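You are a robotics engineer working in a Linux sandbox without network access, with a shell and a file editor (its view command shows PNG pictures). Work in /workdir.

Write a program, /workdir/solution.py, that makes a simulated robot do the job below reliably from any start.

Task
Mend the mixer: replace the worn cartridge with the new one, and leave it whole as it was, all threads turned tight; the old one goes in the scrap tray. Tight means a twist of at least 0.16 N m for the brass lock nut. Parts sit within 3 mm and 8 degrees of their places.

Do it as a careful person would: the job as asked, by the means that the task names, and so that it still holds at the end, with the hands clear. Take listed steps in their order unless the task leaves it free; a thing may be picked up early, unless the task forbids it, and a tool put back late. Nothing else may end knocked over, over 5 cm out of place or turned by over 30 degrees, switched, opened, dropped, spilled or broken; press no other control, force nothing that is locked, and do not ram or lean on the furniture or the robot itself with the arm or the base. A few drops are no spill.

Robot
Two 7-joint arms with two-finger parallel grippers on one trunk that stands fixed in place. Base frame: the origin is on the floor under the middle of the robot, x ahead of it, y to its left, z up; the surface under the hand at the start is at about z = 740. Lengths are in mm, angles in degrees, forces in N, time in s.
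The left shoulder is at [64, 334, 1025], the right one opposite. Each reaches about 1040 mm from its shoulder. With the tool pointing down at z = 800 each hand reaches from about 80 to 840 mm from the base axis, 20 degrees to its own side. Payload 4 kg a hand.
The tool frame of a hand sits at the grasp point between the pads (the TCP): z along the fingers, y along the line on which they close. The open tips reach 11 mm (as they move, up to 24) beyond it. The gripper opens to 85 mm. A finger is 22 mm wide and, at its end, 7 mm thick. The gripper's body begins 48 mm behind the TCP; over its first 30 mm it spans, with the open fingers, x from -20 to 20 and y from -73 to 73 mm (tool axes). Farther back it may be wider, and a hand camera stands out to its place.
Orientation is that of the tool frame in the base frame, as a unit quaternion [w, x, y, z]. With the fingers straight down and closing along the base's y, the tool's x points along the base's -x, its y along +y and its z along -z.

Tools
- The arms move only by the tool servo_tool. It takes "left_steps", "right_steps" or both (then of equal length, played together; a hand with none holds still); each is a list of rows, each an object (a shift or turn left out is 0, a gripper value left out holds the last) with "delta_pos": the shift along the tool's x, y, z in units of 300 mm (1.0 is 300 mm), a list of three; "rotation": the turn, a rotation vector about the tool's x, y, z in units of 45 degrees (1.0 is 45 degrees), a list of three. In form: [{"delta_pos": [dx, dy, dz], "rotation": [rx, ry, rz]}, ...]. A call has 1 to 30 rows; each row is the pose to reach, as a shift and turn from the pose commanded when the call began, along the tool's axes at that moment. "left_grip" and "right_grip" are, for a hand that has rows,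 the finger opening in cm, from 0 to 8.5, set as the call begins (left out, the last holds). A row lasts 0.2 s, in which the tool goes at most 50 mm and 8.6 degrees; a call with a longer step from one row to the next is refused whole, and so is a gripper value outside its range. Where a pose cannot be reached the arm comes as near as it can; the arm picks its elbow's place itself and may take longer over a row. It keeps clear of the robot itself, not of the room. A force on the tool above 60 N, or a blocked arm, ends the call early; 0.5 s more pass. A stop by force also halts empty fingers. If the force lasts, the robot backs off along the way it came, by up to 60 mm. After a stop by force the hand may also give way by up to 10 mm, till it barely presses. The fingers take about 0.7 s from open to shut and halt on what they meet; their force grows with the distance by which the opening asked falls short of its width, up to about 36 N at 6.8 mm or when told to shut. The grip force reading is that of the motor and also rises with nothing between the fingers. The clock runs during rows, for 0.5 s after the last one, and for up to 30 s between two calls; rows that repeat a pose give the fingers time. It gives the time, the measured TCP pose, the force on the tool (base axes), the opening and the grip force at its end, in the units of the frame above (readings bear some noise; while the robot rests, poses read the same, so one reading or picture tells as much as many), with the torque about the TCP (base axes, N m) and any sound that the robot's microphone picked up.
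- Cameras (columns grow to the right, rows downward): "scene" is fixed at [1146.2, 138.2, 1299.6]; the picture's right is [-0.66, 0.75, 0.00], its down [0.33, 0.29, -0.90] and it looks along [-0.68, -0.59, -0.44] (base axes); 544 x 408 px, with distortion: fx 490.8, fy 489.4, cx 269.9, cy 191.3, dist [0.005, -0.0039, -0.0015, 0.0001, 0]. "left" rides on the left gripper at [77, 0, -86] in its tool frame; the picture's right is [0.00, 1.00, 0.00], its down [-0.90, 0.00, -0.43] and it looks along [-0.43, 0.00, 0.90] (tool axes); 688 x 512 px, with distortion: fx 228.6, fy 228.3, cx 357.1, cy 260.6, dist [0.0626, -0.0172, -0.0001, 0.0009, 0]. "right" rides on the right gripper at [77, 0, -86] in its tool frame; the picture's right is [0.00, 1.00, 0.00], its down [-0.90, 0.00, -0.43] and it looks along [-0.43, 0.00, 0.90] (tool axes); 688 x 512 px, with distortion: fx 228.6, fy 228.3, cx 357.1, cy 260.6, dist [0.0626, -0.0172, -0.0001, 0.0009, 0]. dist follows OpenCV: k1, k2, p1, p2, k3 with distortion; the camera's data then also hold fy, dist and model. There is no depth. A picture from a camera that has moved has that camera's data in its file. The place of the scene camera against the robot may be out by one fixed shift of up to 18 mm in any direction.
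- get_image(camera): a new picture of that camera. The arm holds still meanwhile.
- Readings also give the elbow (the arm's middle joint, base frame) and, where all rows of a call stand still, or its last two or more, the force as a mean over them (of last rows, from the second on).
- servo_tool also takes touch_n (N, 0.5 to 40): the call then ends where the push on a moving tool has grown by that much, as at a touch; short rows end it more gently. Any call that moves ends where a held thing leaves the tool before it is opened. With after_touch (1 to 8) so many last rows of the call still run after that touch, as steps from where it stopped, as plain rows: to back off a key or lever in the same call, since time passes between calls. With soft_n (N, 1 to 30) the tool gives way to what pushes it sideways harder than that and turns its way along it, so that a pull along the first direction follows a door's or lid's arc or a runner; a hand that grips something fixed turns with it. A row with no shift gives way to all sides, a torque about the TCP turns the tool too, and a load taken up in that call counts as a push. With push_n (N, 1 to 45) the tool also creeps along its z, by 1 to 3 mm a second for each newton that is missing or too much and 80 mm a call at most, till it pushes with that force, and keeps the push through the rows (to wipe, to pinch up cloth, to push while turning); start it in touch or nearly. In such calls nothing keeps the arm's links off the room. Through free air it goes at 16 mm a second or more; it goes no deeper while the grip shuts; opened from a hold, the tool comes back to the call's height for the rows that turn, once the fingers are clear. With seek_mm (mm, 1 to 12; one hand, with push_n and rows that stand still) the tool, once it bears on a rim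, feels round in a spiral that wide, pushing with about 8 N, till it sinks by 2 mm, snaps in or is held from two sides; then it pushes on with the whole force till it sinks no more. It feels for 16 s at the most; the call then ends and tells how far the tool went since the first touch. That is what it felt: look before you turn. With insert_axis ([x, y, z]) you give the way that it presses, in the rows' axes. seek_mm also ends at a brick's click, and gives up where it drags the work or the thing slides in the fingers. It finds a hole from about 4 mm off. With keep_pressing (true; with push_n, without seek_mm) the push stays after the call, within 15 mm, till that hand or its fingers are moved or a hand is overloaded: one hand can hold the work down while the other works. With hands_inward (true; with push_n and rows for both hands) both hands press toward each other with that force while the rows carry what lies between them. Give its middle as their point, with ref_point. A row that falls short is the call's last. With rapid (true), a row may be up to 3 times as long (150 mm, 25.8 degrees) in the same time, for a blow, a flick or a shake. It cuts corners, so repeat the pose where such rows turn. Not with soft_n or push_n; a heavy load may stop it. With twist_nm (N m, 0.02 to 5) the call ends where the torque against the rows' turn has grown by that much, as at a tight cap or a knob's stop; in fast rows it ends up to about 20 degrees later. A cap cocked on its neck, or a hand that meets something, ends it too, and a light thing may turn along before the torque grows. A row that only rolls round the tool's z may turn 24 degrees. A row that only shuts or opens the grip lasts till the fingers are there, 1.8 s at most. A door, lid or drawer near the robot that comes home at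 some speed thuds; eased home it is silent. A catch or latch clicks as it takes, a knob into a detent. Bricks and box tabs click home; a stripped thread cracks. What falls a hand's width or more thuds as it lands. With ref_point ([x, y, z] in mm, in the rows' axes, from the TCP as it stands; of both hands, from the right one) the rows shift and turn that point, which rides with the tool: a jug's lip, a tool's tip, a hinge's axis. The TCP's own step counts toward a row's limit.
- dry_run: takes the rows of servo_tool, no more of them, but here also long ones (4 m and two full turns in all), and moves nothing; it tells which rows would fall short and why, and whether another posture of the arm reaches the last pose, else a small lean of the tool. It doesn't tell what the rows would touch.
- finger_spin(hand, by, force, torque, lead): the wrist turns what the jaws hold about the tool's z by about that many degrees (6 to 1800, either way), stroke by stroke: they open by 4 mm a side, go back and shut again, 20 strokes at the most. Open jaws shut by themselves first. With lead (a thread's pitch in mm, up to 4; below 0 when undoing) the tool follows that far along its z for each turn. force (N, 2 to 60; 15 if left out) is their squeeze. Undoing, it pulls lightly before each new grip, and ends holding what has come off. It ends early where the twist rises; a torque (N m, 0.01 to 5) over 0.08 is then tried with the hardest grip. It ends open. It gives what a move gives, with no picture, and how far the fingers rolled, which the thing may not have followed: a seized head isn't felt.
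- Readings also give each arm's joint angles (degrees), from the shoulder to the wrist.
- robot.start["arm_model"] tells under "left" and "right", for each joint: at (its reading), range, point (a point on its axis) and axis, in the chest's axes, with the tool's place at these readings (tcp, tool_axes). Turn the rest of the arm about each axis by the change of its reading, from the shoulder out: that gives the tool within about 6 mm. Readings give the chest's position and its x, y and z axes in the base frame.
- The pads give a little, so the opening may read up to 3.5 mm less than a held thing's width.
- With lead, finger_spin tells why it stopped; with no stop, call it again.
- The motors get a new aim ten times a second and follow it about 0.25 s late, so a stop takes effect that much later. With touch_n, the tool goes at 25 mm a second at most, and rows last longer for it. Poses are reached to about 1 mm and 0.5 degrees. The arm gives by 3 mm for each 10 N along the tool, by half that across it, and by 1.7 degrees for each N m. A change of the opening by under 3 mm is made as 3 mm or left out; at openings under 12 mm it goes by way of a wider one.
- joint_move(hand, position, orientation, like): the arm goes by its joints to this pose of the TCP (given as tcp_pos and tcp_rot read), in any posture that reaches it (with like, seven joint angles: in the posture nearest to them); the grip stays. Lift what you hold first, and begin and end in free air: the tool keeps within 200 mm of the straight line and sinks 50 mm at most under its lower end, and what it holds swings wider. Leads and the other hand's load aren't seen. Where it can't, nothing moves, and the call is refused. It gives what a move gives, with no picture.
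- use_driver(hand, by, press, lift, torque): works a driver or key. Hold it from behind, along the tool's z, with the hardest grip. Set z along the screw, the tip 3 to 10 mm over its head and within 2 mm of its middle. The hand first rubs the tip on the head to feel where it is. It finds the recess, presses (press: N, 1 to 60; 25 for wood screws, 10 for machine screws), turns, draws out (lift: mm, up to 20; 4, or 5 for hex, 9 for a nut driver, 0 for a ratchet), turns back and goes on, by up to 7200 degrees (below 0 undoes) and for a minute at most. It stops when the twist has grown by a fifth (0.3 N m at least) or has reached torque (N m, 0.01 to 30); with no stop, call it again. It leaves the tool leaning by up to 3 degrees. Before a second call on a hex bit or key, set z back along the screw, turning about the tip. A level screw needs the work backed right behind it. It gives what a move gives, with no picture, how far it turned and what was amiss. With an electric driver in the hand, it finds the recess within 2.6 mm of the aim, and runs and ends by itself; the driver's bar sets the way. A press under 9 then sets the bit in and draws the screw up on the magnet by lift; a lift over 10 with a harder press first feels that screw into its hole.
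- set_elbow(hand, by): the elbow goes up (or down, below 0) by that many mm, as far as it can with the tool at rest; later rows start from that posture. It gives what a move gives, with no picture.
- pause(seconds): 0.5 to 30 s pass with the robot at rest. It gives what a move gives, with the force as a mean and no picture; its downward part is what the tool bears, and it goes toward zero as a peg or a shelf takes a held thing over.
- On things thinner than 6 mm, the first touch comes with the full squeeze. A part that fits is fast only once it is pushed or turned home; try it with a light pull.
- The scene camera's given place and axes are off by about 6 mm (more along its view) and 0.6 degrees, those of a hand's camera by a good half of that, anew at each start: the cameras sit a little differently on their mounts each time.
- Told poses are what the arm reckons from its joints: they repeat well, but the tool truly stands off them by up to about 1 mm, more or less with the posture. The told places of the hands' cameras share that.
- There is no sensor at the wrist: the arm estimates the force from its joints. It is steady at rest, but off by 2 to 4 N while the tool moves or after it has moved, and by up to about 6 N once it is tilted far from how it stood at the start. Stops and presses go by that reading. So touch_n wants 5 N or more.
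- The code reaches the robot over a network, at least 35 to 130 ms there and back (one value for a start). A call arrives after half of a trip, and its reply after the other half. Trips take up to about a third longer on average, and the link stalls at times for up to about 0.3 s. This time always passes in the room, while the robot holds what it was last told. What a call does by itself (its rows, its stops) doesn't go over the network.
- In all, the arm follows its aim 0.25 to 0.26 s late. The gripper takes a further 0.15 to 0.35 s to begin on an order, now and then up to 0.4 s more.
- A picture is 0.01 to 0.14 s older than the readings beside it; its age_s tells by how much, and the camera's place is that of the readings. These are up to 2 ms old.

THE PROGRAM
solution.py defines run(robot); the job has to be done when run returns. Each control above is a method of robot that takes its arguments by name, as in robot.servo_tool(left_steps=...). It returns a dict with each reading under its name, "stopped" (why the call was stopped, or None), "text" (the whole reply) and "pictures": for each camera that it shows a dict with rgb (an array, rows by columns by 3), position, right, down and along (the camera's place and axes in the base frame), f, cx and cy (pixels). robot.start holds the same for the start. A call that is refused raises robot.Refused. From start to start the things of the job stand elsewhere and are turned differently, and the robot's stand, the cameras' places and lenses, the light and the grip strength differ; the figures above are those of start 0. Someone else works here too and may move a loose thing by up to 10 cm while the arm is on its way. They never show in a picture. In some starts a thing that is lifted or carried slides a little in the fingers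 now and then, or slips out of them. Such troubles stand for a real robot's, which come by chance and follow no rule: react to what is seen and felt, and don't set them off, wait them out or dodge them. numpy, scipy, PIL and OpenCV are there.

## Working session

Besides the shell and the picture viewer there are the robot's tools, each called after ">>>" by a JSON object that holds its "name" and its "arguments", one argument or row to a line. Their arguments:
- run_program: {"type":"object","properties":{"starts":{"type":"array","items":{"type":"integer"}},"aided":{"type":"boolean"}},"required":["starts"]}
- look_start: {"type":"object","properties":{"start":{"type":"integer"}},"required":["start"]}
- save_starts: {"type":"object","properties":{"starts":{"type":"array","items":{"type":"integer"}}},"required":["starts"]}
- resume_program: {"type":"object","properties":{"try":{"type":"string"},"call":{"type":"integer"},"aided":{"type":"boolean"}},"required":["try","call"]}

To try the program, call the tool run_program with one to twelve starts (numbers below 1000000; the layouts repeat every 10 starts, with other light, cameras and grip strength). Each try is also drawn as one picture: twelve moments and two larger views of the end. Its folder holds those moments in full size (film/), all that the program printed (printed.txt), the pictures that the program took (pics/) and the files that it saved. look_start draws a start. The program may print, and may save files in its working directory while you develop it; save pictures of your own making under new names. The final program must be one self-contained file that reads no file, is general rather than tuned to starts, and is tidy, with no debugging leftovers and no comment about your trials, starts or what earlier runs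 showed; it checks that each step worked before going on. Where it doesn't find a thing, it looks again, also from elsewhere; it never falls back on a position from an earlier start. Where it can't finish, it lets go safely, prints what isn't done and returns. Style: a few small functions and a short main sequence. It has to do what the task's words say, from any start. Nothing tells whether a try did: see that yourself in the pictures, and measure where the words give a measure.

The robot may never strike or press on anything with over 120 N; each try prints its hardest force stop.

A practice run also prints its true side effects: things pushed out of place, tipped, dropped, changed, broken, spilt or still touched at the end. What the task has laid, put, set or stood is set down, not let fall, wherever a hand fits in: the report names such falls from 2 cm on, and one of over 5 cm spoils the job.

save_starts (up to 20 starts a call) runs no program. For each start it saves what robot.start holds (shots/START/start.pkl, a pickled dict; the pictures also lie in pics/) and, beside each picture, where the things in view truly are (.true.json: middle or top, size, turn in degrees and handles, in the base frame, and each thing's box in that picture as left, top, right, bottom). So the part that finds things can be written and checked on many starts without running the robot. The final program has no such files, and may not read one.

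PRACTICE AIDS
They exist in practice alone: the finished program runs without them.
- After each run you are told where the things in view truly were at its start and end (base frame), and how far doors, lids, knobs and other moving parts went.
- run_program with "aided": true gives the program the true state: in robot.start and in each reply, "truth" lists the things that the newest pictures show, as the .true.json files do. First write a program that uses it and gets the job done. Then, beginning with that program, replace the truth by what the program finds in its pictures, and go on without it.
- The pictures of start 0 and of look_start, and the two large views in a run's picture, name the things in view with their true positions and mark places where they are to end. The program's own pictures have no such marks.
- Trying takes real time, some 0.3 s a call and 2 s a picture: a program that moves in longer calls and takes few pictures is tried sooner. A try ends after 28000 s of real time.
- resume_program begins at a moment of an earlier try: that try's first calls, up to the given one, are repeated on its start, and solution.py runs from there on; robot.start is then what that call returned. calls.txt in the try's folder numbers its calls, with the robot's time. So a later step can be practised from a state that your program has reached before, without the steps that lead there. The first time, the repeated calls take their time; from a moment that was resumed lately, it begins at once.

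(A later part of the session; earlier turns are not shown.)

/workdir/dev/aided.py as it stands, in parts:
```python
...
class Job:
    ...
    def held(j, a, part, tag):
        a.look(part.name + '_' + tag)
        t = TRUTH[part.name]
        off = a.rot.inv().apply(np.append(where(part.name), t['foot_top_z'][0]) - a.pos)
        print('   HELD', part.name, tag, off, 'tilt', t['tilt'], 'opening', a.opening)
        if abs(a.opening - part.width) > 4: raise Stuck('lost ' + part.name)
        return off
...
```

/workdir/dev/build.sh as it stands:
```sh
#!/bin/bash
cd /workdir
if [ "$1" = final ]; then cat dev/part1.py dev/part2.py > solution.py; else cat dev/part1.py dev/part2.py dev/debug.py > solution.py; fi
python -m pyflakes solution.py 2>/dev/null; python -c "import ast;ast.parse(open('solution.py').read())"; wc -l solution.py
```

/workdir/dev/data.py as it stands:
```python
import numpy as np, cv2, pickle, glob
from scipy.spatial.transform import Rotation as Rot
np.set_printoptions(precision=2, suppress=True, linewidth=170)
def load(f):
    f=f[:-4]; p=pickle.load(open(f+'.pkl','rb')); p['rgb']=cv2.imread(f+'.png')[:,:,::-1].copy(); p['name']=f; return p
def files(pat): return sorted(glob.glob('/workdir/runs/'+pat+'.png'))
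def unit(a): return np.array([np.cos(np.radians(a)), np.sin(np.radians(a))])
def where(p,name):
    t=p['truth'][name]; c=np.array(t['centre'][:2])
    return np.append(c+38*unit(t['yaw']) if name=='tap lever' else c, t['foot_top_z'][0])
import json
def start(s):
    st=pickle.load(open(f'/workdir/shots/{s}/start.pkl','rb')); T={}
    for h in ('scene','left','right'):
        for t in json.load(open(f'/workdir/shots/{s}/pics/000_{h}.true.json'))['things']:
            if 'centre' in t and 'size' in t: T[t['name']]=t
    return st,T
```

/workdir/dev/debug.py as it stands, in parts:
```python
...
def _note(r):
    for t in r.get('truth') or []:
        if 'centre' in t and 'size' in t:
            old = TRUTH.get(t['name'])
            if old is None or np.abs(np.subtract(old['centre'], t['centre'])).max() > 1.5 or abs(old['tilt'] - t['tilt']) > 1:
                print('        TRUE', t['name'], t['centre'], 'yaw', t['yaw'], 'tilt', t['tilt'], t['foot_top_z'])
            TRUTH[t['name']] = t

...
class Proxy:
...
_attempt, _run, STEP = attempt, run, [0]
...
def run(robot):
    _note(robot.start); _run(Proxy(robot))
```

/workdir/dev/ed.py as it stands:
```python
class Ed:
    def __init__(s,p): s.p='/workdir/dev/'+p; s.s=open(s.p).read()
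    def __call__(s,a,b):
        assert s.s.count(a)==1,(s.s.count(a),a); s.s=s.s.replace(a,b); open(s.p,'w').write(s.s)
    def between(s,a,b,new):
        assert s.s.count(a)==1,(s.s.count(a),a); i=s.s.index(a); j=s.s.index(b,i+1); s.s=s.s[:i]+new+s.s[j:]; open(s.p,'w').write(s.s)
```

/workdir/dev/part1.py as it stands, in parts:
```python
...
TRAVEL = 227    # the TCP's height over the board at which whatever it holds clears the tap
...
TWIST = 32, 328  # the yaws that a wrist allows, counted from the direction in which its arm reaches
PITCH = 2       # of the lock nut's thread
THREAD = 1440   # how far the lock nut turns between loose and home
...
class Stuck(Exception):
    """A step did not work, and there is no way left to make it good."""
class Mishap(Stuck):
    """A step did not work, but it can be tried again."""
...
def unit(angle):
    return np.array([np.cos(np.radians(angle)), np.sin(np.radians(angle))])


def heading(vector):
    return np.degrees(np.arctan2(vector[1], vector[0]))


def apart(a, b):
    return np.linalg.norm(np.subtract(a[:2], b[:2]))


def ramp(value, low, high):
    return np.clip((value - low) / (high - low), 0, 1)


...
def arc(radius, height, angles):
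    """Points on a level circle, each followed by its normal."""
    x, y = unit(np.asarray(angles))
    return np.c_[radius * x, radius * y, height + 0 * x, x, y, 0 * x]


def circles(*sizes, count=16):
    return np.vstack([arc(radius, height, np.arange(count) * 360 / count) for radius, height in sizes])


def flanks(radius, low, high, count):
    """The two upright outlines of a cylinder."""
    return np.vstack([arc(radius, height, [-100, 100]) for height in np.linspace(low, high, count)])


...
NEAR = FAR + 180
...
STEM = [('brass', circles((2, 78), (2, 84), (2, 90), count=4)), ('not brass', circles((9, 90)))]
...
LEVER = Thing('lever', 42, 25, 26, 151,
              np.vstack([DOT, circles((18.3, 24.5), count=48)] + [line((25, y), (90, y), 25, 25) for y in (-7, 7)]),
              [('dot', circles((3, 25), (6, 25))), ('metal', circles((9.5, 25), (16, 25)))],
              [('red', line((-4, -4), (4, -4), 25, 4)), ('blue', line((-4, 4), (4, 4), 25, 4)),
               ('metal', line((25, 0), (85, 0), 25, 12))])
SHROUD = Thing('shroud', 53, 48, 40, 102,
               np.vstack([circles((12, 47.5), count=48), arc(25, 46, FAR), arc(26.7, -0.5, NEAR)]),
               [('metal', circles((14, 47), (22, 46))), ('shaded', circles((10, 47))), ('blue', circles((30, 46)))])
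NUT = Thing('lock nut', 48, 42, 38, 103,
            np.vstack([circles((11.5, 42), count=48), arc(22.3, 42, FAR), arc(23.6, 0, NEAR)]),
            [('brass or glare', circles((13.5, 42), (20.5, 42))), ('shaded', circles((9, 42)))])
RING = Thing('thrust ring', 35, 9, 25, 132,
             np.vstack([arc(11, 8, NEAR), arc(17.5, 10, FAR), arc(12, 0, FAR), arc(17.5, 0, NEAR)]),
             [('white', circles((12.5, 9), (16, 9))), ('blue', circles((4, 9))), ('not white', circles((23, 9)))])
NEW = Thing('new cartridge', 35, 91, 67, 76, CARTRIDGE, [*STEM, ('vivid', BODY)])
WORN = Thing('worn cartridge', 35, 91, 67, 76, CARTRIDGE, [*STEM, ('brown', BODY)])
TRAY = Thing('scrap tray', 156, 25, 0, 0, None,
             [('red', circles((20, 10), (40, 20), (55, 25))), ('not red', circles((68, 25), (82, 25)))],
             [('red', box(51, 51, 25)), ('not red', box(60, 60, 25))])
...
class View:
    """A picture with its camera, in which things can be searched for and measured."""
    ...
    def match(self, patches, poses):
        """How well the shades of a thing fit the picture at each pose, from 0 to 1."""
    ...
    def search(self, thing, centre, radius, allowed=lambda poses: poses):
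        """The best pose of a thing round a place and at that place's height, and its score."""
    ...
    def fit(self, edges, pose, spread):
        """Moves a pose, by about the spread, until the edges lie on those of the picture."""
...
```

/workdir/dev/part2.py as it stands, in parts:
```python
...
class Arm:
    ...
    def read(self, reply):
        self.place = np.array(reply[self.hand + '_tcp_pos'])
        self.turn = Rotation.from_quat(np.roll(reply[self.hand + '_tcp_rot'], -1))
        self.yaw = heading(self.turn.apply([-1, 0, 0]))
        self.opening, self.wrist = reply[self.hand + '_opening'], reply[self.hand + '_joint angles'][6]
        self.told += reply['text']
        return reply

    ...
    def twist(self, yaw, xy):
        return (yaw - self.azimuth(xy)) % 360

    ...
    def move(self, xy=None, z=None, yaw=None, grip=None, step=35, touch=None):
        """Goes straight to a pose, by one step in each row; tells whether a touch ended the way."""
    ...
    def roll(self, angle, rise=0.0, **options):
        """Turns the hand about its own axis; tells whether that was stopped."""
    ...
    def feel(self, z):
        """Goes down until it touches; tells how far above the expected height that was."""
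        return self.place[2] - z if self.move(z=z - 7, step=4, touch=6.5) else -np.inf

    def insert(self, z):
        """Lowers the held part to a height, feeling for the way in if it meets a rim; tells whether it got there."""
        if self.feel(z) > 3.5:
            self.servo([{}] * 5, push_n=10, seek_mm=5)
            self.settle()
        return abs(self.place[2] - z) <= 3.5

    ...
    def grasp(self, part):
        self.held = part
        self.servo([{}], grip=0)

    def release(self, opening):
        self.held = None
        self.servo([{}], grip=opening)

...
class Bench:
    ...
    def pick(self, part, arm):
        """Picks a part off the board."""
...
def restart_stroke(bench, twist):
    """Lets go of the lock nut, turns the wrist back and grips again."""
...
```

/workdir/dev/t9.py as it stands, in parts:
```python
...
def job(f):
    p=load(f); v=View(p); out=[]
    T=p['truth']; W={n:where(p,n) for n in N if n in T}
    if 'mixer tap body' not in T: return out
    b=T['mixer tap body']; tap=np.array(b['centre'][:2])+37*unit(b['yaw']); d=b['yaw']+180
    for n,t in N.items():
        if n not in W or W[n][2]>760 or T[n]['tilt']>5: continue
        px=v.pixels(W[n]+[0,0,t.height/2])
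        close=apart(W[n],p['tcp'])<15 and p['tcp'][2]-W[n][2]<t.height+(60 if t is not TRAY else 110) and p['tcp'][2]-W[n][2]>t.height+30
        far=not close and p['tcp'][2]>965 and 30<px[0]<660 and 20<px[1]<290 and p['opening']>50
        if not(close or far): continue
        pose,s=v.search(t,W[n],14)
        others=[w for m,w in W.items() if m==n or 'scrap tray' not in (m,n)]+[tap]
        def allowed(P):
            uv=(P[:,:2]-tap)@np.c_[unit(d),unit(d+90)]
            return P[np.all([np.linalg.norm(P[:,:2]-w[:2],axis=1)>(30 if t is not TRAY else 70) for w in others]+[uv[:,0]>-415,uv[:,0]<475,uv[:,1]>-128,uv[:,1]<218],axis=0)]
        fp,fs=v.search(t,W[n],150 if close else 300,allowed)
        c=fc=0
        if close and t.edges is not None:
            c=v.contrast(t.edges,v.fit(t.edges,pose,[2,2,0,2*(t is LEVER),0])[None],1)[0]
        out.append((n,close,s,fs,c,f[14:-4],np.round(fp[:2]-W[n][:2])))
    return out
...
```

View /tmp/m.png

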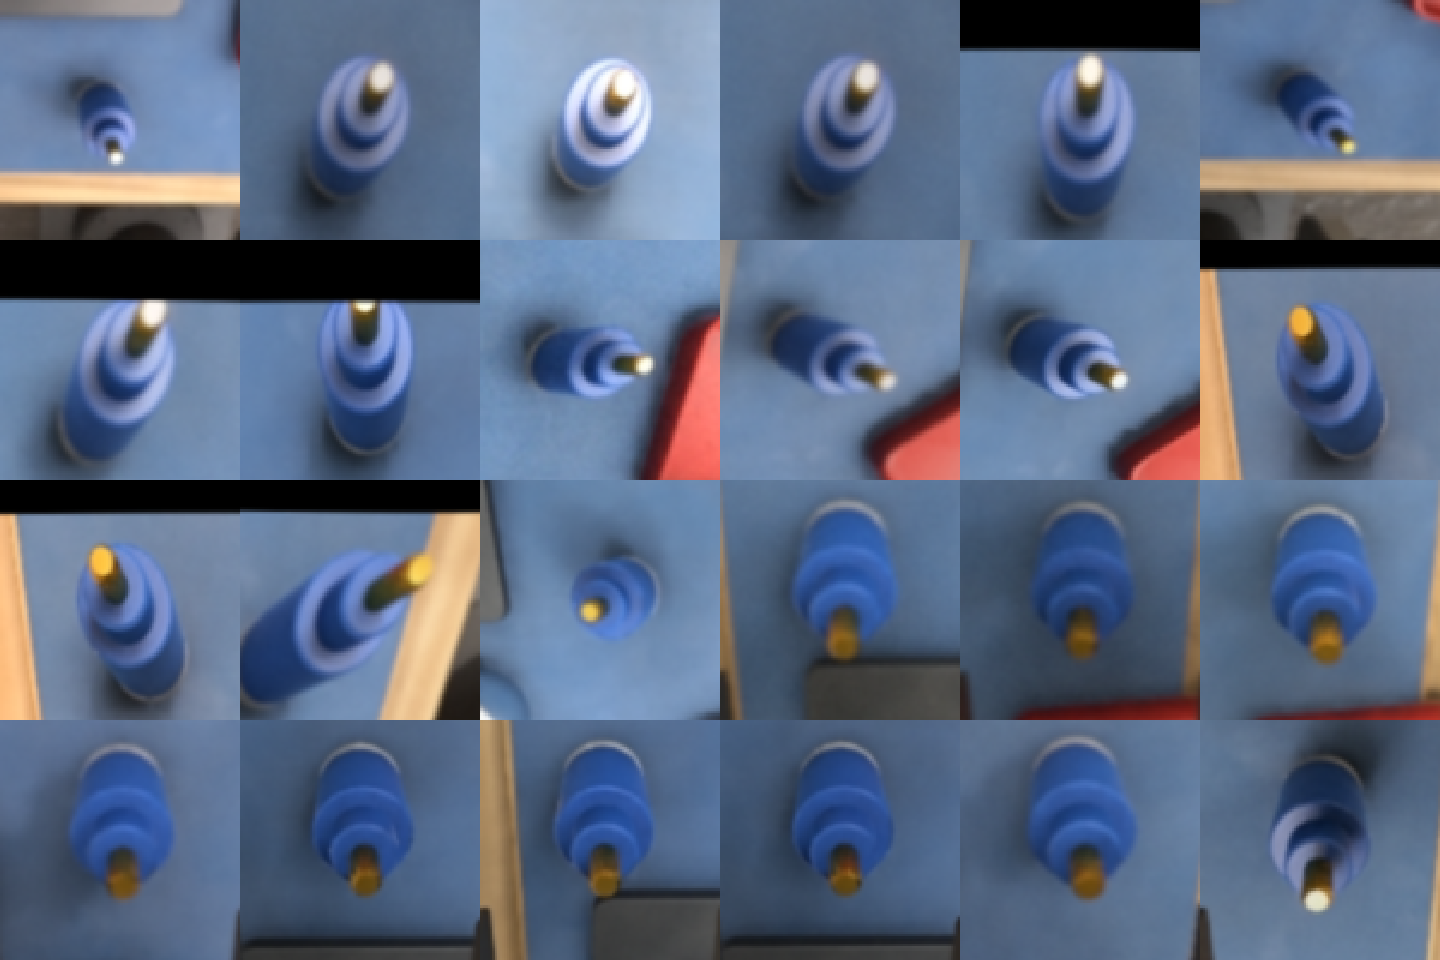

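```bash
cd /workdir/dev; python - <<'EOF'
from ed import Ed
e=Ed('part1.py')
e.between("STEM = [(","\nLEVER = Thing","""STEM = circles((2, 78), (2, 84), (2, 90), count=4)
COLLAR = np.vstack([arc(17.5, 48, NEAR[4:-4:2]), arc(11, 63, NEAR[4:-4:2])])
BODY = np.vstack([arc(17.5, height, NEAR[2:-2:3]) for height in (15, 30)])
""")
e("CARTRIDGE, [*STEM, ('vivid', BODY)])","CARTRIDGE,\n            [('vivid', COLLAR), ('vivid', BODY), ('not blue', STEM)])")
e("CARTRIDGE, [*STEM, ('brown', BODY)])","CARTRIDGE,\n             [('brown', COLLAR), ('brown', BODY), ('brass or glare', STEM), ('not brass', circles((9, 90)))])")
e.between("    level = green - np.median","    brass = ramp","""    board = is_blue >= min(0.9, is_blue.max())
    level, vivid = (value - np.median(value[board]) for value in (green, blue - green))
""")
e("'vivid': ramp(blue - green, 0.3, 0.5),","'vivid': ramp(vivid, 0.06, 0.16), 'not blue': 1 - is_blue,")
e("""        poses = allowed(poses)
        poses = poses[np""","""        poses = allowed(poses)
        if not thing.marks:
            poses[:, 3] = heading((poses[:, :3] - self.place).T)
        poses = poses[np""")
e("""        else:
            poses[:, 3] = heading((poses[:, :3] - self.place).T)
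        score""","""        score""")
EOF
sed -i "s/^N={'tap lever'.*/&\nimport os\nif os.environ.get('ONLY'): N0=dict(N); ONLY=os.environ['ONLY']\nelse: ONLY=''/; s/if n not in W or W\[n\]\[2\]>760/if ONLY not in n or n not in W or W[n][2]>760/; s/Pool(8)/Pool(2)/" t9.py; time ONLY=cartridge python t9.py '01[4689]_*' '020*'
cat > t11.py <<'EOF'
import sys,time; sys.path.insert(0,'/workdir/dev')
from data import *; from part1 import *
import re,collections
N={'tap lever':LEVER,'chrome shroud':SHROUD,'brass lock nut':NUT,'thrust ring':RING,'new cartridge':NEW,'worn cartridge':WORN}
S=collections.defaultdict(list)
for pat in sys.argv[1:]:
  for f in files(pat+'/v*view_tap*'):
    p=load(f); T=p['truth']
    if 'mixer tap body' not in T: continue
    v=View(p); b=T['mixer tap body']; tap=np.array(b['centre'][:2])+37*unit(b['yaw']); d=b['yaw']+180
    on=[n for n in N if n in T and apart(where(p,n),tap)<8 and abs(where(p,n)[2]-751-N[n].seat)<10]
    top=on[0] if on else 'empty'
    if p['opening']<54: top+='(hidden)'
    for n,t in N.items():
        P=np.array([[*(tap+[x,y]),751+t.seat,d,0] for x in range(-6,7,2) for y in range(-6,7,2)])
        S[n,top].append((v.match(t.rings[:1],P).max(),f[14:-4]))
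for n in N:
    print(n,min(S[n,n]),' | ',{k[1]:round(float(max(x)[0]),2) for k,x in S.items() if k[0]==n and k[1]!=n})
EOF
python t11.py '01[89]*' '020*'
```

```text
close new cartridge 12 true [0.93 0.95 0.97] false [0.62 0.71 0.74] c [0.54 0.6 ] wrong 0
      low [(0.93, '020_start25/v020_locate_pick'), (0.95, '019_start3/v021_locate_pick')] 
      hi [(0.74, '020_start27/v023_locate_pick', [8.0, 30.0]), (0.72, '020_start27/v022_locate_pick', [6.0, 30.0])]
close worn cartridge 10 true [0.75 0.8  0.96] false [0.89 0.97 0.99] c [0.59 0.63] wrong 2
      low [(0.75, '020_start27/v018_locate_park'), (0.8, '020_start27/v019_locate_pick')] 
      hi [(0.99, '018_start3/v021_locate_scrap', [-58.0, -106.0]), (0.96, '020_start27/v021_locate_scrap', [150.0, 46.0])]
far new cartridge 60 true [0.88 0.92 0.97] false [0.29 0.68 0.77] c [0. 0.] wrong 0
      low [(0.88, '020_start27/v009_view_tap_lift_off'), (0.89, '020_start27/v015_view_tap_lift_off')] 
      hi [(0.77, '020_start20/v009_view_tap_lift_off', [-30.0, 4.0]), (0.76, '020_start20/v011_view_tap_lift_off', [-30.0, 4.0])]
far worn cartridge 5 true [0.93 0.93 0.94] false [0.92 0.98 1.  ] c [0. 0.] wrong 2
      low [(0.93, '020_start25/v026_locate_park'), (0.93, '020_start28/v031_locate_scrap')] 
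      hi [(1.0, '020_start28/v031_locate_scrap', [238.0, 26.0]), (0.96, '020_start28/v040_locate_scrap', [30.0, -120.0])]
tap lever (np.float64(0.9758299589157104), '020_start27/v039_view_tap_put_on')  |  {'chrome shroud': 0.43, 'brass lock nut': 0.81, 'thrust ring': 0.75, 'worn cartridge': 0.66, 'empty(hidden)': 1.0, 'new cartridge': 0.67, 'new cartridge(hidden)': 0.43, 'thrust ring(hidden)': 0.06, 'brass lock nut(hidden)': 0.96, 'chrome shroud(hidden)': 1.0}
chrome shroud (np.float64(0.9031953811645508), '020_start25/v011_view_tap_lift_off')  |  {'tap lever': 0.86, 'brass lock nut': 0.21, 'thrust ring': 0.77, 'worn cartridge': 0.4, 'empty(hidden)': 0.37, 'new cartridge': 0.27, 'new cartridge(hidden)': 0.45, 'thrust ring(hidden)': 0.39, 'brass lock nut(hidden)': 0.47, 'chrome shroud(hidden)': 0.69}
brass lock nut (np.float64(0.8641878366470337), '020_start20/v028_view_tap_put_on')  |  {'tap lever': 0.2, 'chrome shroud': 0.3, 'thrust ring': 0.57, 'worn cartridge': 0.35, 'empty(hidden)': 0.2, 'new cartridge': 0.18, 'new cartridge(hidden)': 0.18, 'thrust ring(hidden)': 0.73, 'brass lock nut(hidden)': 0.5, 'chrome shroud(hidden)': 0.21}
thrust ring (np.float64(0.6810643672943115), '020_start20/v025_view_tap_put_on')  |  {'tap lever': 0.34, 'chrome shroud': 0.3, 'brass lock nut': 0.12, 'worn cartridge': 0.15, 'empty(hidden)': 0.29, 'new cartridge': 0.14, 'new cartridge(hidden)': 0.38, 'thrust ring(hidden)': 0.55, 'brass lock nut(hidden)': 0.01, 'chrome shroud(hidden)': 0.26}
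new cartridge (np.float64(0.996139645576477), '020_start27/v025_view_tap_put_on')  |  {'tap lever': 0.0, 'chrome shroud': 0.5, 'brass lock nut': 0.5, 'thrust ring': 0.5, 'worn cartridge': 0.0, 'empty(hidden)': 0.5, 'new cartridge(hidden)': 1.0, 'thrust ring(hidden)': 0.5, 'brass lock nut(hidden)': 0.28, 'chrome shroud(hidden)': 0.5}
worn cartridge (np.float64(0.7510726451873779), '020_start27/v017_view_tap_lift_off')  |  {'tap lever': 0.62, 'chrome shroud': 0.81, 'brass lock nut': 0.85, 'thrust ring': 1.0, 'empty(hidden)': 0.78, 'new cartridge': 0.47, 'new cartridge(hidden)': 0.46, 'thrust ring(hidden)': 0.46, 'brass lock nut(hidden)': 0.42, 'chrome shroud(hidden)': 0.33}
real	0m39.121s
user	0m54.260s
sys	0m11.222s
```

```bash
cd /workdir/dev; python - <<'EOF'
from ed import Ed
e=Ed('part1.py')
e("[('brown', COLLAR), ('brown', BODY), ('brass or glare', STEM), ('not brass', circles((9, 90)))])","[('brown', COLLAR), ('brown', BODY), ('brass or glare', STEM), ('red or blue', flanks(24, 5, 30, 4))])")
e("('dot', circles","('red or blue', circles")
e("'dot': np.maximum","'red or blue': np.maximum")
e(" 'not brass': 1 - brass,","")
e(" 'white': white, 'brass': brass,"," 'white': white,")
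e=Ed('part2.py')
e.between("def restart_stroke(bench, twist):","    arm.held = None\n    for _ in range(4):","""def turn_nut(bench, angle):
    \"\"\"Turns the lock nut by one stroke, with a new grip; tells whether a rising twist stopped that.\"\"\"
    arm = bench.arm
    arm.release(NUT.width + 10)
    arm.move(bench.tap)
    arm.roll(TWIST[angle < 0] - arm.twist(arm.aim_yaw, arm.aim))
    arm.grasp(NUT)
    bench.thread = max(bench.thread - angle, 0)
    return arm.roll(angle, PITCH * angle / 360, twist_nm=0.5)


def unscrew(bench):
    \"\"\"Undoes the lock nut until it follows a light pull.\"\"\"
    arm = bench.arm
    for _ in range(12):
        if bench.thread > 0:
            turn_nut(bench, STROKE)
        elif arm.move(z=arm.aim[2] + 10, step=2, touch=8):
            turn_nut(bench, -100)  # a nut that has caught on its thread's start only turns inward
        else:
            return
    raise Stuck('the lock nut does not come off')


def screw_home(bench):
    \"\"\"Runs the lock nut down in long strokes, then tightens it by feel.\"\"\"
    arm = bench.arm
    while bench.thread < THREAD - STROKE:
        if turn_nut(bench, -STROKE):
            unscrew(bench)
            raise Mishap('the lock nut did not take its thread')
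""")
e("""        self.lever_set = self""","""        self.thread = THREAD                       # how far the lock nut is screwed on
        self.lever_set = self""")
e.between("    if not bench.on_tap(view, part):\n        return False","    if part is LEVER:\n        bench.lever_turn","""    if part is LEVER and not bench.on_tap(view, part):
        return False
""")
e("""    if part is SHROUD:
        bench.true_up""","""    if part is SHROUD and bench.on_tap(view, part):
        bench.true_up""")
e.between("    if arm.move(z=bench.floor + part.seat + part.hold, step=5","    arm.move(bench.tap, bench.floor + TRAVEL, step=10)","""    if arm.move(z=bench.seat(part) + part.hold, step=5, touch=10):
        raise Mishap(f'the fingers met something on their way to the {part.name}')
    try:
        arm.grasp(part)
    except Mishap:
        arm.release(part.width + 20)
        return False
    if part is NUT:
        unscrew(bench)
""")
e("""    seat = bench.floor + part.seat + (PITCH * THREAD / 360 if part is NUT else 0) + arm.place[2] - held[2]
""","""    seat = bench.seat(part) + arm.place[2] - held[2]
""")
e("""    if not arm.insert(seat):
""","""    if not arm.insert(seat):
        if part is NUT:
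            unscrew(bench)
""")
e("""    def on_tap(self""","""    def seat(self, part):
        \"\"\"The height of a part's foot on the tap.\"\"\"
        return self.floor + part.seat + (PITCH * (THREAD - self.thread) / 360 if part is NUT else 0)

    def on_tap(self""")
e("""        pose = self.tap + [0, 0, part.seat, 0, 0]
        if part is LEVER:
            return view.search(LEVER, pose, 4)[1] > 0.8
        return view.match(part.rings[:1], pose[None])[0] > (0.4 if part is RING else 0.7)
""","""        pose = np.r_[self.tap[:2], self.floor + part.seat, self.arm.yaw, 0]
        if part is LEVER:
            return view.search(LEVER, pose, 4)[1] > 0.8
        return view.match(part.rings[:1], pose[None])[0] > (0.35 if part is RING else 0.65)
""")
e("if score > (0.25 if thing is NEW else 0.6):","if score > 0.6:")
e.between("        if score < 0.6 or apart(self.places[thing.name], guess) > 12:","\n    def pick(","""        if score < 0.72 or apart(self.places[thing.name], guess) > 12:
            return False
        if thing is not TRAY:
            self.places[thing.name] = view.fit(thing.edges, self.places[thing.name], [2, 2, 0, 2 * (thing is LEVER), 0])
        return True
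""")
e("""            if station is None:
                raise Stuck(f'the {thing.name} was not found standing on the board within reach')
""","""            if station is None:
                raise Stuck(f'the {thing.name} was not found standing on the board within reach')
            if station is stations[0] and turn != 90:
                shunned.clear()
""")
e("self.move(z=z - 7, step=4, touch=6.5)","self.move(z=z - 12, step=4, touch=6.5)")
e("if not -7 < arm.feel(pose[2] + part.hold) < 18:","if abs(arm.feel(pose[2] + part.hold)) > 18:")
e=Ed('part1.py')
e("PITCH = 2 ","STROKE = TWIST[1] - TWIST[0]\nPITCH = 2 ")
EOF
ONLY=worn python t9.py '01[4689]_*' '020*'; grep -n "def screw_home" -A16 part2.py; ./build.sh
```

```text
close worn cartridge 10 true [0.84 0.91 0.99] false [0.66 0.79 0.8 ] c [0.59 0.63] wrong 0
      low [(0.84, '020_start27/v019_locate_pick'), (0.92, '020_start27/v021_locate_scrap')] 
      hi [(0.8, '018_start3/v021_locate_scrap', [-58.0, -100.0]), (0.79, '019_start3/v020_locate_scrap', [-60.0, -100.0])]
far worn cartridge 5 true [0.94 0.95 0.98] false [0.64 0.77 0.84] c [0. 0.] wrong 0
      low [(0.94, '020_start28/v040_locate_scrap'), (0.97, '020_start25/v029_locate_park')] 
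      hi [(0.84, '020_start28/v031_locate_scrap', [-26.0, -20.0]), (0.68, '020_start28/v037_locate_scrap', [-44.0, 18.0])]
465:def screw_home(bench):
466-    """Runs the lock nut down in long strokes, then tightens it by feel."""
467-    arm = bench.arm
468-    while bench.thread < THREAD - STROKE:
469-        if turn_nut(bench, -STROKE):
470-            unscrew(bench)
471-            raise Mishap('the lock nut did not take its thread')
472-    arm.held = None
473-    for _ in range(4):
474-        reply = arm.read(bench.robot.finger_spin(hand=arm.hand, by=900, lead=PITCH, force=20, torque=TIGHT))
475-        arm.settle()
476-        if 'torque asked' in (reply['stopped'] or '') and reply.get('fingers rolled', 0) < 20:
477-            return
478-    raise Stuck('the lock nut does not get tight')
479-
480-
481-def press_shroud(bench):
928 solution.py
```

```bash
cd /workdir/dev; python - <<'EOF'
from ed import Ed
e=Ed('part2.py')
e("    arm.held = None\n    for _ in range(4):","    arm.held, bench.thread = None, THREAD\n    for _ in range(4):")
e("            turn_nut(bench, STROKE)\n","            turn_nut(bench, min(bench.thread + 60, STROKE))\n")
e=Ed('debug.py')
e("""def run(robot):
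    _note(robot.start); _run(Proxy(robot))""","""def run(robot):
    _note(robot.start); _run(Proxy(robot)); print(' ' * 2600)""")
EOF
cat > sum.py <<'EOF'
import sys,glob,re
for pat in sys.argv[1:]:
  for f in sorted(glob.glob('/workdir/runs/'+pat+'*/printed.txt')):
    L=open(f).read().split('\n'); print('##',f.split('/')[-2], [l[8:70] for l in L if 'calibrate mount' in l], L[-3][:7] if len(L)>3 else '')
    step=''; feels=[]; ontap=[]
    for i,l in enumerate(L):
        if l.startswith('==='): step=l.split(': ')[1]
        if l.startswith(('Trying','Stopped','The ','Trace')) or 'Error' in l or 'seek_mm' in l or 'left the tool' in l or 'thud' in l or 'crack' in l or ('STOP' in l and 'TOUCH' not in l and 'torque asked' not in l) or 'reach' in l:
            print('   ',step,'|',re.sub(r' J \[[^]]*\]','',l)[:190])
        m=re.match(r' *\. feel (\S+)',l)
        if m: feels.append(m.group(1))
        m=re.match(r' *\. on_tap (.*) (\S+) (\S+) ',l)
        if m and 'lever' not in l: ontap.append(m.group(1).split()[-1][:4]+m.group(3))
        m=re.match(r' *\. search (.*) r150 \[.*?\] (\S+) ERR',l)
        if m and float(m.group(2))<0.8: print('    low',step,l[:120])
    print('    feel',' '.join(feels),'| on',' '.join(ontap),'| spin',re.findall(r'rolled: (\S+?)\'','\n'.join(L)))
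EOF
./build.sh
```

```text
928 solution.py
```

>>> {"name": "run_program", "arguments": {
  "starts": [28,25,21,22,24,26,29,23],
  "aided": true
}}

```text
start 28: the program ran to its end; ended at 534 s after 228 calls; force stops 0; side effects: none; picture: runs/024_start28/film.png
truly, at the start (base frame, mm): new cartridge middle [682.0, 38.0, 796.0], turned -96.0 degrees; tap lever middle [721.0, 218.0, 913.0], turned -90.0 degrees; chrome shroud middle [721.0, 180.0, 877.0], turned -90.0 degrees; scrap tray top [605.0, -96.0, 755.0], turned 129.0 degrees; mixer tap body middle [721.0, 217.0, 809.0], turned -90.0 degrees; blue work board middle [676.0, 210.0, 745.0], turned -90.0 degrees
truly, at the end (base frame, mm): tap lever middle [721.0, 220.0, 913.0], turned -90.0 degrees; chrome shroud middle [721.0, 181.0, 877.0], turned -89.0 degrees; worn cartridge middle [603.0, -101.0, 800.0], turned -96.0 degrees

start 25: the program ran to its end; ended at 537 s after 238 calls; force stops 0; side effects: none; picture: runs/024_start25/film.png
truly, at the start (base frame, mm): new cartridge middle [667.0, -71.0, 796.0], turned -177.0 degrees; tap lever middle [621.0, 118.0, 913.0], turned -90.0 degrees; chrome shroud middle [621.0, 80.0, 877.0], turned -90.0 degrees; scrap tray top [460.0, -76.0, 755.0], turned 96.0 degrees; mixer tap body middle [621.0, 117.0, 809.0], turned -90.0 degrees; blue work board middle [576.0, 110.0, 745.0], turned -90.0 degrees; scrap tray middle [460.0, -76.0, 763.0], turned -84.0 degrees
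truly, at the end (base frame, mm): tap lever middle [620.0, 119.0, 913.0], turned -89.0 degrees; chrome shroud middle [621.0, 80.0, 877.0], turned -105.0 degrees; worn cartridge middle [459.0, -77.0, 800.0], turned -90.0 degrees; scrap tray top [460.0, -76.0, 755.0], turned 96.0 degrees

start 21: the program ran to its end; ended at 511 s after 220 calls; force stops 0; side effects: none; picture: runs/024_start21/film.png
truly, at the start (base frame, mm): new cartridge middle [399.0, 22.0, 796.0], turned -100.0 degrees; tap lever middle [521.0, 218.0, 913.0], turned -90.0 degrees; chrome shroud middle [521.0, 180.0, 877.0], turned -90.0 degrees; scrap tray top [514.0, -68.0, 755.0], turned -134.0 degrees; mixer tap body middle [521.0, 217.0, 809.0], turned -90.0 degrees; blue work board middle [476.0, 210.0, 745.0], turned -90.0 degrees; scrap tray middle [514.0, -68.0, 763.0], turned 46.0 degrees
truly, at the end (base frame, mm): tap lever middle [521.0, 219.0, 913.0], turned -90.0 degrees; chrome shroud middle [521.0, 180.0, 877.0], turned -90.0 degrees; worn cartridge middle [517.0, -67.0, 800.0], turned -90.0 degrees; scrap tray top [514.0, -68.0, 755.0], turned -134.0 degrees

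start 22: the program ran to its end; ended at 583 s after 258 calls; force stops 0; side effects: none; picture: runs/024_start22/film.png
truly, at the start (base frame, mm): new cartridge middle [397.0, -87.0, 796.0], turned -63.0 degrees; tap lever middle [521.0, 218.0, 913.0], turned -90.0 degrees; chrome shroud middle [521.0, 180.0, 877.0], turned -90.0 degrees; scrap tray top [496.0, -120.0, 755.0], turned 90.0 degrees; mixer tap body middle [521.0, 217.0, 809.0], turned -90.0 degrees; scrap tray middle [496.0, -120.0, 763.0], turned -90.0 degrees; blue work board middle [476.0, 210.0, 745.0], turned -90.0 degrees
truly, at the end (base frame, mm): tap lever middle [521.0, 219.0, 913.0], turned -89.0 degrees; chrome shroud middle [521.0, 180.0, 877.0], turned -90.0 degrees; worn cartridge middle [496.0, -121.0, 800.0], turned -89.0 degrees

start 24: the program ran to its end; ended at 508 s after 219 calls; force stops 0; side effects: none; picture: runs/024_start24/film.png
truly, at the start (base frame, mm): new cartridge middle [357.0, -45.0, 796.0], turned -102.0 degrees; tap lever middle [521.0, 218.0, 913.0], turned -90.0 degrees; chrome shroud middle [521.0, 180.0, 877.0], turned -90.0 degrees; scrap tray top [496.0, -120.0, 755.0], turned 90.0 degrees; scrap tray middle [496.0, -120.0, 763.0], turned -90.0 degrees; mixer tap body middle [521.0, 217.0, 809.0], turned -90.0 degrees; blue work board middle [476.0, 210.0, 745.0], turned -90.0 degrees
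truly, at the end (base frame, mm): tap lever middle [521.0, 219.0, 913.0], turned -90.0 degrees; chrome shroud middle [521.0, 180.0, 877.0], turned -91.0 degrees; worn cartridge middle [495.0, -125.0, 800.0], turned -90.0 degrees; scrap tray top [496.0, -120.0, 755.0], turned 90.0 degrees

start 26: the program ran to its end; ended at 611 s after 265 calls; force stops 0; side effects: none; picture: runs/024_start26/film.png
truly, at the start (base frame, mm): new cartridge middle [375.0, -446.0, 796.0], turned 24.0 degrees; tap lever middle [593.0, -426.0, 913.0], turned -135.0 degrees; chrome shroud middle [566.0, -453.0, 877.0], turned -135.0 degrees; scrap tray top [336.0, -648.0, 755.0], turned 45.0 degrees; mixer tap body middle [593.0, -427.0, 809.0], turned -135.0 degrees
truly, at the end (base frame, mm): new cartridge middle [566.0, -454.0, 872.0], turned 23.0 degrees; tap lever middle [594.0, -427.0, 913.0], turned -135.0 degrees; chrome shroud middle [566.0, -454.0, 877.0], turned -135.0 degrees; worn cartridge middle [339.0, -651.0, 800.0], turned -135.0 degrees; scrap tray top [337.0, -648.0, 755.0], turned 45.0 degrees; scrap tray middle [337.0, -648.0, 763.0], turned -135.0 degrees; mixer tap body middle [593.0, -427.0, 809.0], turned -135.0 degrees; blue work board middle [556.0, -400.0, 745.0], turned -135.0 degrees

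start 29: the program ran to its end; ended at 533 s after 223 calls; force stops 0; side effects: none; picture: runs/024_start29/film.png
truly, at the start (base frame, mm): new cartridge middle [549.0, -288.0, 796.0], turned -134.0 degrees; tap lever middle [699.0, -320.0, 913.0], turned -135.0 degrees; chrome shroud middle [672.0, -347.0, 877.0], turned -135.0 degrees; scrap tray top [501.0, -448.0, 755.0], turned 41.0 degrees; scrap tray middle [501.0, -448.0, 763.0], turned -139.0 degrees
truly, at the end (base frame, mm): new cartridge middle [672.0, -347.0, 872.0], turned -134.0 degrees; tap lever middle [699.0, -319.0, 913.0], turned -135.0 degrees; chrome shroud middle [672.0, -347.0, 877.0], turned -135.0 degrees; worn cartridge middle [497.0, -452.0, 800.0], turned -134.0 degrees; scrap tray top [501.0, -448.0, 755.0], turned 41.0 degrees; scrap tray middle [501.0, -448.0, 763.0], turned -139.0 degrees

start 23: the program ran to its end; ended at 619 s after 255 calls; force stops 0; side effects: none; picture: runs/024_start23/film.png
truly, at the start (base frame, mm): new cartridge middle [576.0, -145.0, 796.0], turned 130.0 degrees; tap lever middle [571.0, 68.0, 913.0], turned -90.0 degrees; chrome shroud middle [571.0, 30.0, 877.0], turned -90.0 degrees; scrap tray top [546.0, -270.0, 755.0], turned 90.0 degrees; mixer tap body middle [571.0, 67.0, 809.0], turned -90.0 degrees; blue work board middle [526.0, 60.0, 745.0], turned -90.0 degrees; scrap tray middle [546.0, -270.0, 763.0], turned -90.0 degrees
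truly, at the end (base frame, mm): new cartridge middle [571.0, 30.0, 872.0], turned 130.0 degrees; tap lever middle [571.0, 69.0, 913.0], turned -90.0 degrees; chrome shroud middle [571.0, 30.0, 877.0], turned -90.0 degrees; worn cartridge middle [547.0, -271.0, 800.0], turned -90.0 degrees; scrap tray top [546.0, -270.0, 755.0], turned 90.0 degrees; scrap tray middle [546.0, -270.0, 763.0], turned -90.0 degrees
```

```bash
cd /workdir; python dev/sum.py 024
```

```text
## 024_start21 ['calibrate mount [15.  1. 15. -1. -1.  1.]/10 tap [520.6 181.6 '] [511.1]
    put_on thrust ring | [307.3] insert<put_on l [521.1 180.7 907.1] yaw 90.2 F [0.3 0.5 0.5] T 0.08 open 34.6 {'push_n': 10, 'seek_mm': 5} STOP row 5 (left hand): it sank and bears again, or is held from two sides;
    put_on shroud | [474.6] press<press_shroud l [520.2 183.  949.9] yaw 90.2 F [-0.5  0.4 -0.2] T -0.10 open 24.1  STOP row 2 (left hand): the held thing left the tool; the commanded pose is now the measured o
    put_on lever | The mixer is mended.
    feel -0.5 0.3 0.9 -0.3 -0.3 0.2 -1.3 12.4 0.2 1.2 1.2 0.3 | on shro0.96 cart1.00 ring0.60 nut0.87 shro0.95 | spin ['253.0', '0.0']
## 024_start22 ['calibrate mount [-13. -14.  29.  -2.   1.  -3.]/10 tap [521.3 '] [583.1]
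    take_off lock nut | [182.7] lift_off<take l [520.9 181.  956.3] yaw -50.3 F [-1.5 -1.4 -2.3] T 0.05 open 37.1  STOP row 5 (left hand): the held thing left the tool; the commanded pose is now the measured one 
    take_off lock nut | Trying again: the lock nut is not in the fingers.
    scrap worn cartridge | [280.4] travel<hover l [504.4 -64.2 977. ] yaw 102.7 F [-0.9 -0.2  0.8] T 0.08 open 4.0  STOP row 8 (left hand): the held thing left the tool; the commanded pose is now the measured one ['he
    scrap worn cartridge | Trying again: the worn cartridge is not in the fingers.
    put_on shroud | [546.0] press<press_shroud l [521.9 183.3 952.2] yaw 90.4 F [-0.5  0.  -0.8] T -0.05 open 28.5  STOP row 2 (left hand): the held thing left the tool; the commanded pose is now the measured o
    put_on lever | The mixer is mended.
    feel -0.3 1.3 0.0 0.0 0.2 0.3 0.7 -0.9 -0.0 1.5 1.2 0.5 | on shro0.93 cart0.97 ring0.69 nut0.97 shro0.95 | spin ['252.0', '1.0']
## 024_start23 ['calibrate mount [-13.   5. -44.   0.  -1.   3.]/10 tap [570.8 '] [619.2]
    take_off lock nut | [189.9] lift_off<take r [571.3  30.1 978.7] yaw 3.3 F [ 1.1  1.5 -1.8] T -0.05 open 30.5  STOP row 8 (right hand): the held thing left the tool; the commanded pose is now the measured one 
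    take_off lock nut | Trying again: the lock nut is not in the fingers.
    put_on lock nut | [372.1] rise<travel r [ 461.2 -130.1  977.9] yaw 90.4 F [0.6 2.8 0.2] T -0.27 open 36.5  STOP row 6 (right hand): the held thing left the tool; the commanded pose is now the measured one ['h
    put_on lock nut | Trying again: the lock nut is not in the fingers.
    put_on lock nut | [434.1] insert<put_on r [570.9  29.7 899.1] yaw 89.2 F [-1.9 -4.7  7.1] T 0.02 open 46.8 {'push_n': 10, 'seek_mm': 5}  ['the right tool went since the first touch: [-0.2, 0.1, -1.3]']
    put_on shroud | [582.0] press<press_shroud r [570.5  30.  947.1] yaw 90.2 F [ 0.2  0.  -1.5] T -0.02 open 28.3  STOP row 2 (right hand): the held thing left the tool; the commanded pose is now the measured 
    put_on lever | The mixer is mended.
    feel -0.1 1.1 0.6 0.2 -0.2 -0.6 -2.8 -0.2 4.8 1.4 1.3 -0.2 | on shro0.95 cart0.94 ring0.66 nut1.00 shro0.94 | spin ['233.0', '2.0']
## 024_start24 ['calibrate mount [  9.  39. 101.  -1.  -0.  -4.]/10 tap [521.7 '] [508.4]
    put_on shroud | [461.7] insert<put_on l [521.1 179.  894. ] yaw 90.2 F [-1.4 -0.4  2.6] T 0.06 open 52.8 {'push_n': 10, 'seek_mm': 5} STOP row 5 (left hand): it sank and bears again, or is held from two sid
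    put_on shroud | [472.6] press<press_shroud l [521.9 181.1 951.3] yaw 90.2 F [ 0.1 -0.8 -0.8] T -0.04 open 28.3  STOP row 2 (left hand): the held thing left the tool; the commanded pose is now the measured o
    put_on lever | The mixer is mended.
    feel -0.2 0.5 0.1 -0.7 -0.4 0.3 -2.2 -1.6 0.1 43.6 1.0 -0.0 | on shro0.96 cart1.00 ring0.73 nut0.94 shro0.94 | spin ['252.0', '0.0']
## 024_start25 ['calibrate mount [-10.  20.  -2.   0.   1.   1.]/10 tap [620.6 '] [536.5]
    put_on shroud | [501.1] press<press_shroud l [619.8  82.9 946. ] yaw 90.3 F [-2.  -1.1  0.8] T -0.19 open 28.0  STOP row 2 (left hand): the held thing left the tool; the commanded pose is now the measured o
    put_on lever | The mixer is mended.
    feel -0.6 0.1 0.3 0.3 -0.1 -0.3 -0.2 -1.4 -0.7 0.4 1.8 1.0 -0.3 | on shro0.91 cart1.00 ring0.75 nut0.99 shro0.92 | spin ['258.0', '1.0']
## 024_start26 ['calibrate mount [ -2. -17. -35.   1.  -1.   4.]/10 tap [ 566.5'] [611.3]
    low take_off lock nut       . search lock nut r150 [ 598.8 -264.1  751.1 -133.9    0. ] 0.67 ERR [ 1.8 -1.1  0.1] tilt 0.0 
    low take_off lock nut       . search lock nut r150 [ 626.8 -252.1  751.1 -120.5    0. ] 0.48 ERR [29.8 10.9  0.1] tilt 0.0 
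    low take_off lock nut       . search lock nut r150 [ 599.3 -262.8  751.1 -132.8    0. ] 0.63 ERR [2.3 0.2 0.1] tilt 0.0 
    low take_off lock nut       . search lock nut r150 [ 623.3 -244.8  751.1 -126.4    0. ] 0.51 ERR [26.3 18.2  0.1] tilt 0.0 
    low take_off lock nut       . search lock nut r150 [ 588.8 -430.1  751.1   53.7    0. ] 0.61 ERR [  -8.2 -167.1    0.1] tilt 0.0 
    low take_off lock nut       . search lock nut r150 [ 636.8 -526.1  751.1   11.6    0. ] 0.26 ERR [  39.8 -263.1    0.1] tilt 0.0 
    put_on shroud | [573.0] press<press_shroud r [ 566.8 -454.7  953.6] yaw 45.1 F [ 1.6 -2.   1.6] T -0.07 open 27.9  STOP row 2 (right hand): the held thing left the tool; the commanded pose is now the measur
    put_on lever | The mixer is mended.
    feel 0.1 0.4 -0.1 0.0 0.1 0.5 -1.3 -0.7 0.1 0.9 1.0 -0.1 | on shro0.96 cart0.99 ring0.63 nut0.93 shro0.97 | spin ['253.0', '1.0']
## 024_start28 ['calibrate mount [-13.  17.  -1.  -1.   1.  -2.]/10 tap [720.6 '] [534.3]
    put_on shroud | [498.8] press<press_shroud l [719.7 182.3 943.1] yaw 90.3 F [-1.1 -0.9 -0.5] T 0.08 open 28.1  STOP row 2 (left hand): the held thing left the tool; the commanded pose is now the measured on
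    put_on lever | The mixer is mended.
    feel 0.5 2.0 0.0 0.2 0.3 -0.3 -2.2 -0.1 -0.0 1.2 1.0 1.8 | on shro0.92 cart1.00 ring0.78 nut0.95 shro0.92 | spin ['239.0', '2.0']
## 024_start29 ['calibrate mount [  1. -18.  41.   1.   1.  -1.]/10 tap [ 672. '] [532.8]
    put_on shroud | [493.7] press<press_shroud r [ 671.7 -346.   945. ] yaw 45.0 F [-1.1 -1.  -2.9] T -0.10 open 28.0  STOP row 2 (right hand): the held thing left the tool; the commanded pose is now the measur
    put_on lever | The mixer is mended.
    feel 0.0 1.2 -0.3 -0.6 -0.8 0.0 -1.4 0.1 0.1 0.8 1.5 0.8 | on shro0.97 cart1.00 ring0.77 nut0.98 shro0.96 | spin ['233.0', '2.0']
```

```bash
cd /workdir; ls; ls dev; wc -l dev/part1.py dev/part2.py; ls runs | tail -30
```

```text
dev
pics
runs
shots
solution.py
start0
aided.py
aided_lib.py
base.py
build.sh
cal.pkl
data.py
debug.py
e1.py
e10.py
e11.py
e2.py
e3.py
e4.py
e5.py
e6.py
e7.py
e8.py
e9.py
ed.py
mont.py
part1.py
part2.py
show.sh
sum.py
t1.py
t10.py
t11.py
t2.py
t3.py
t4.py
t5.py
t6.py
t7.py
t8.py
t9.py
vis0.py
vis1.py
  227 dev/part1.py
  614 dev/part2.py
  841 total
009_start3
010_start3
011_start3
012_start3
013_start3
014_start0
014_start8
015_start0
016_start12
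016_start5
016_start7
016_start9
017_start3
018_start3
019_start3
020_start20
020_start25
020_start27
020_start28
021_start28
022_start28
023_start28
024_start21
024_start22
024_start23
024_start24
024_start25
024_start26
024_start28
024_start29
```

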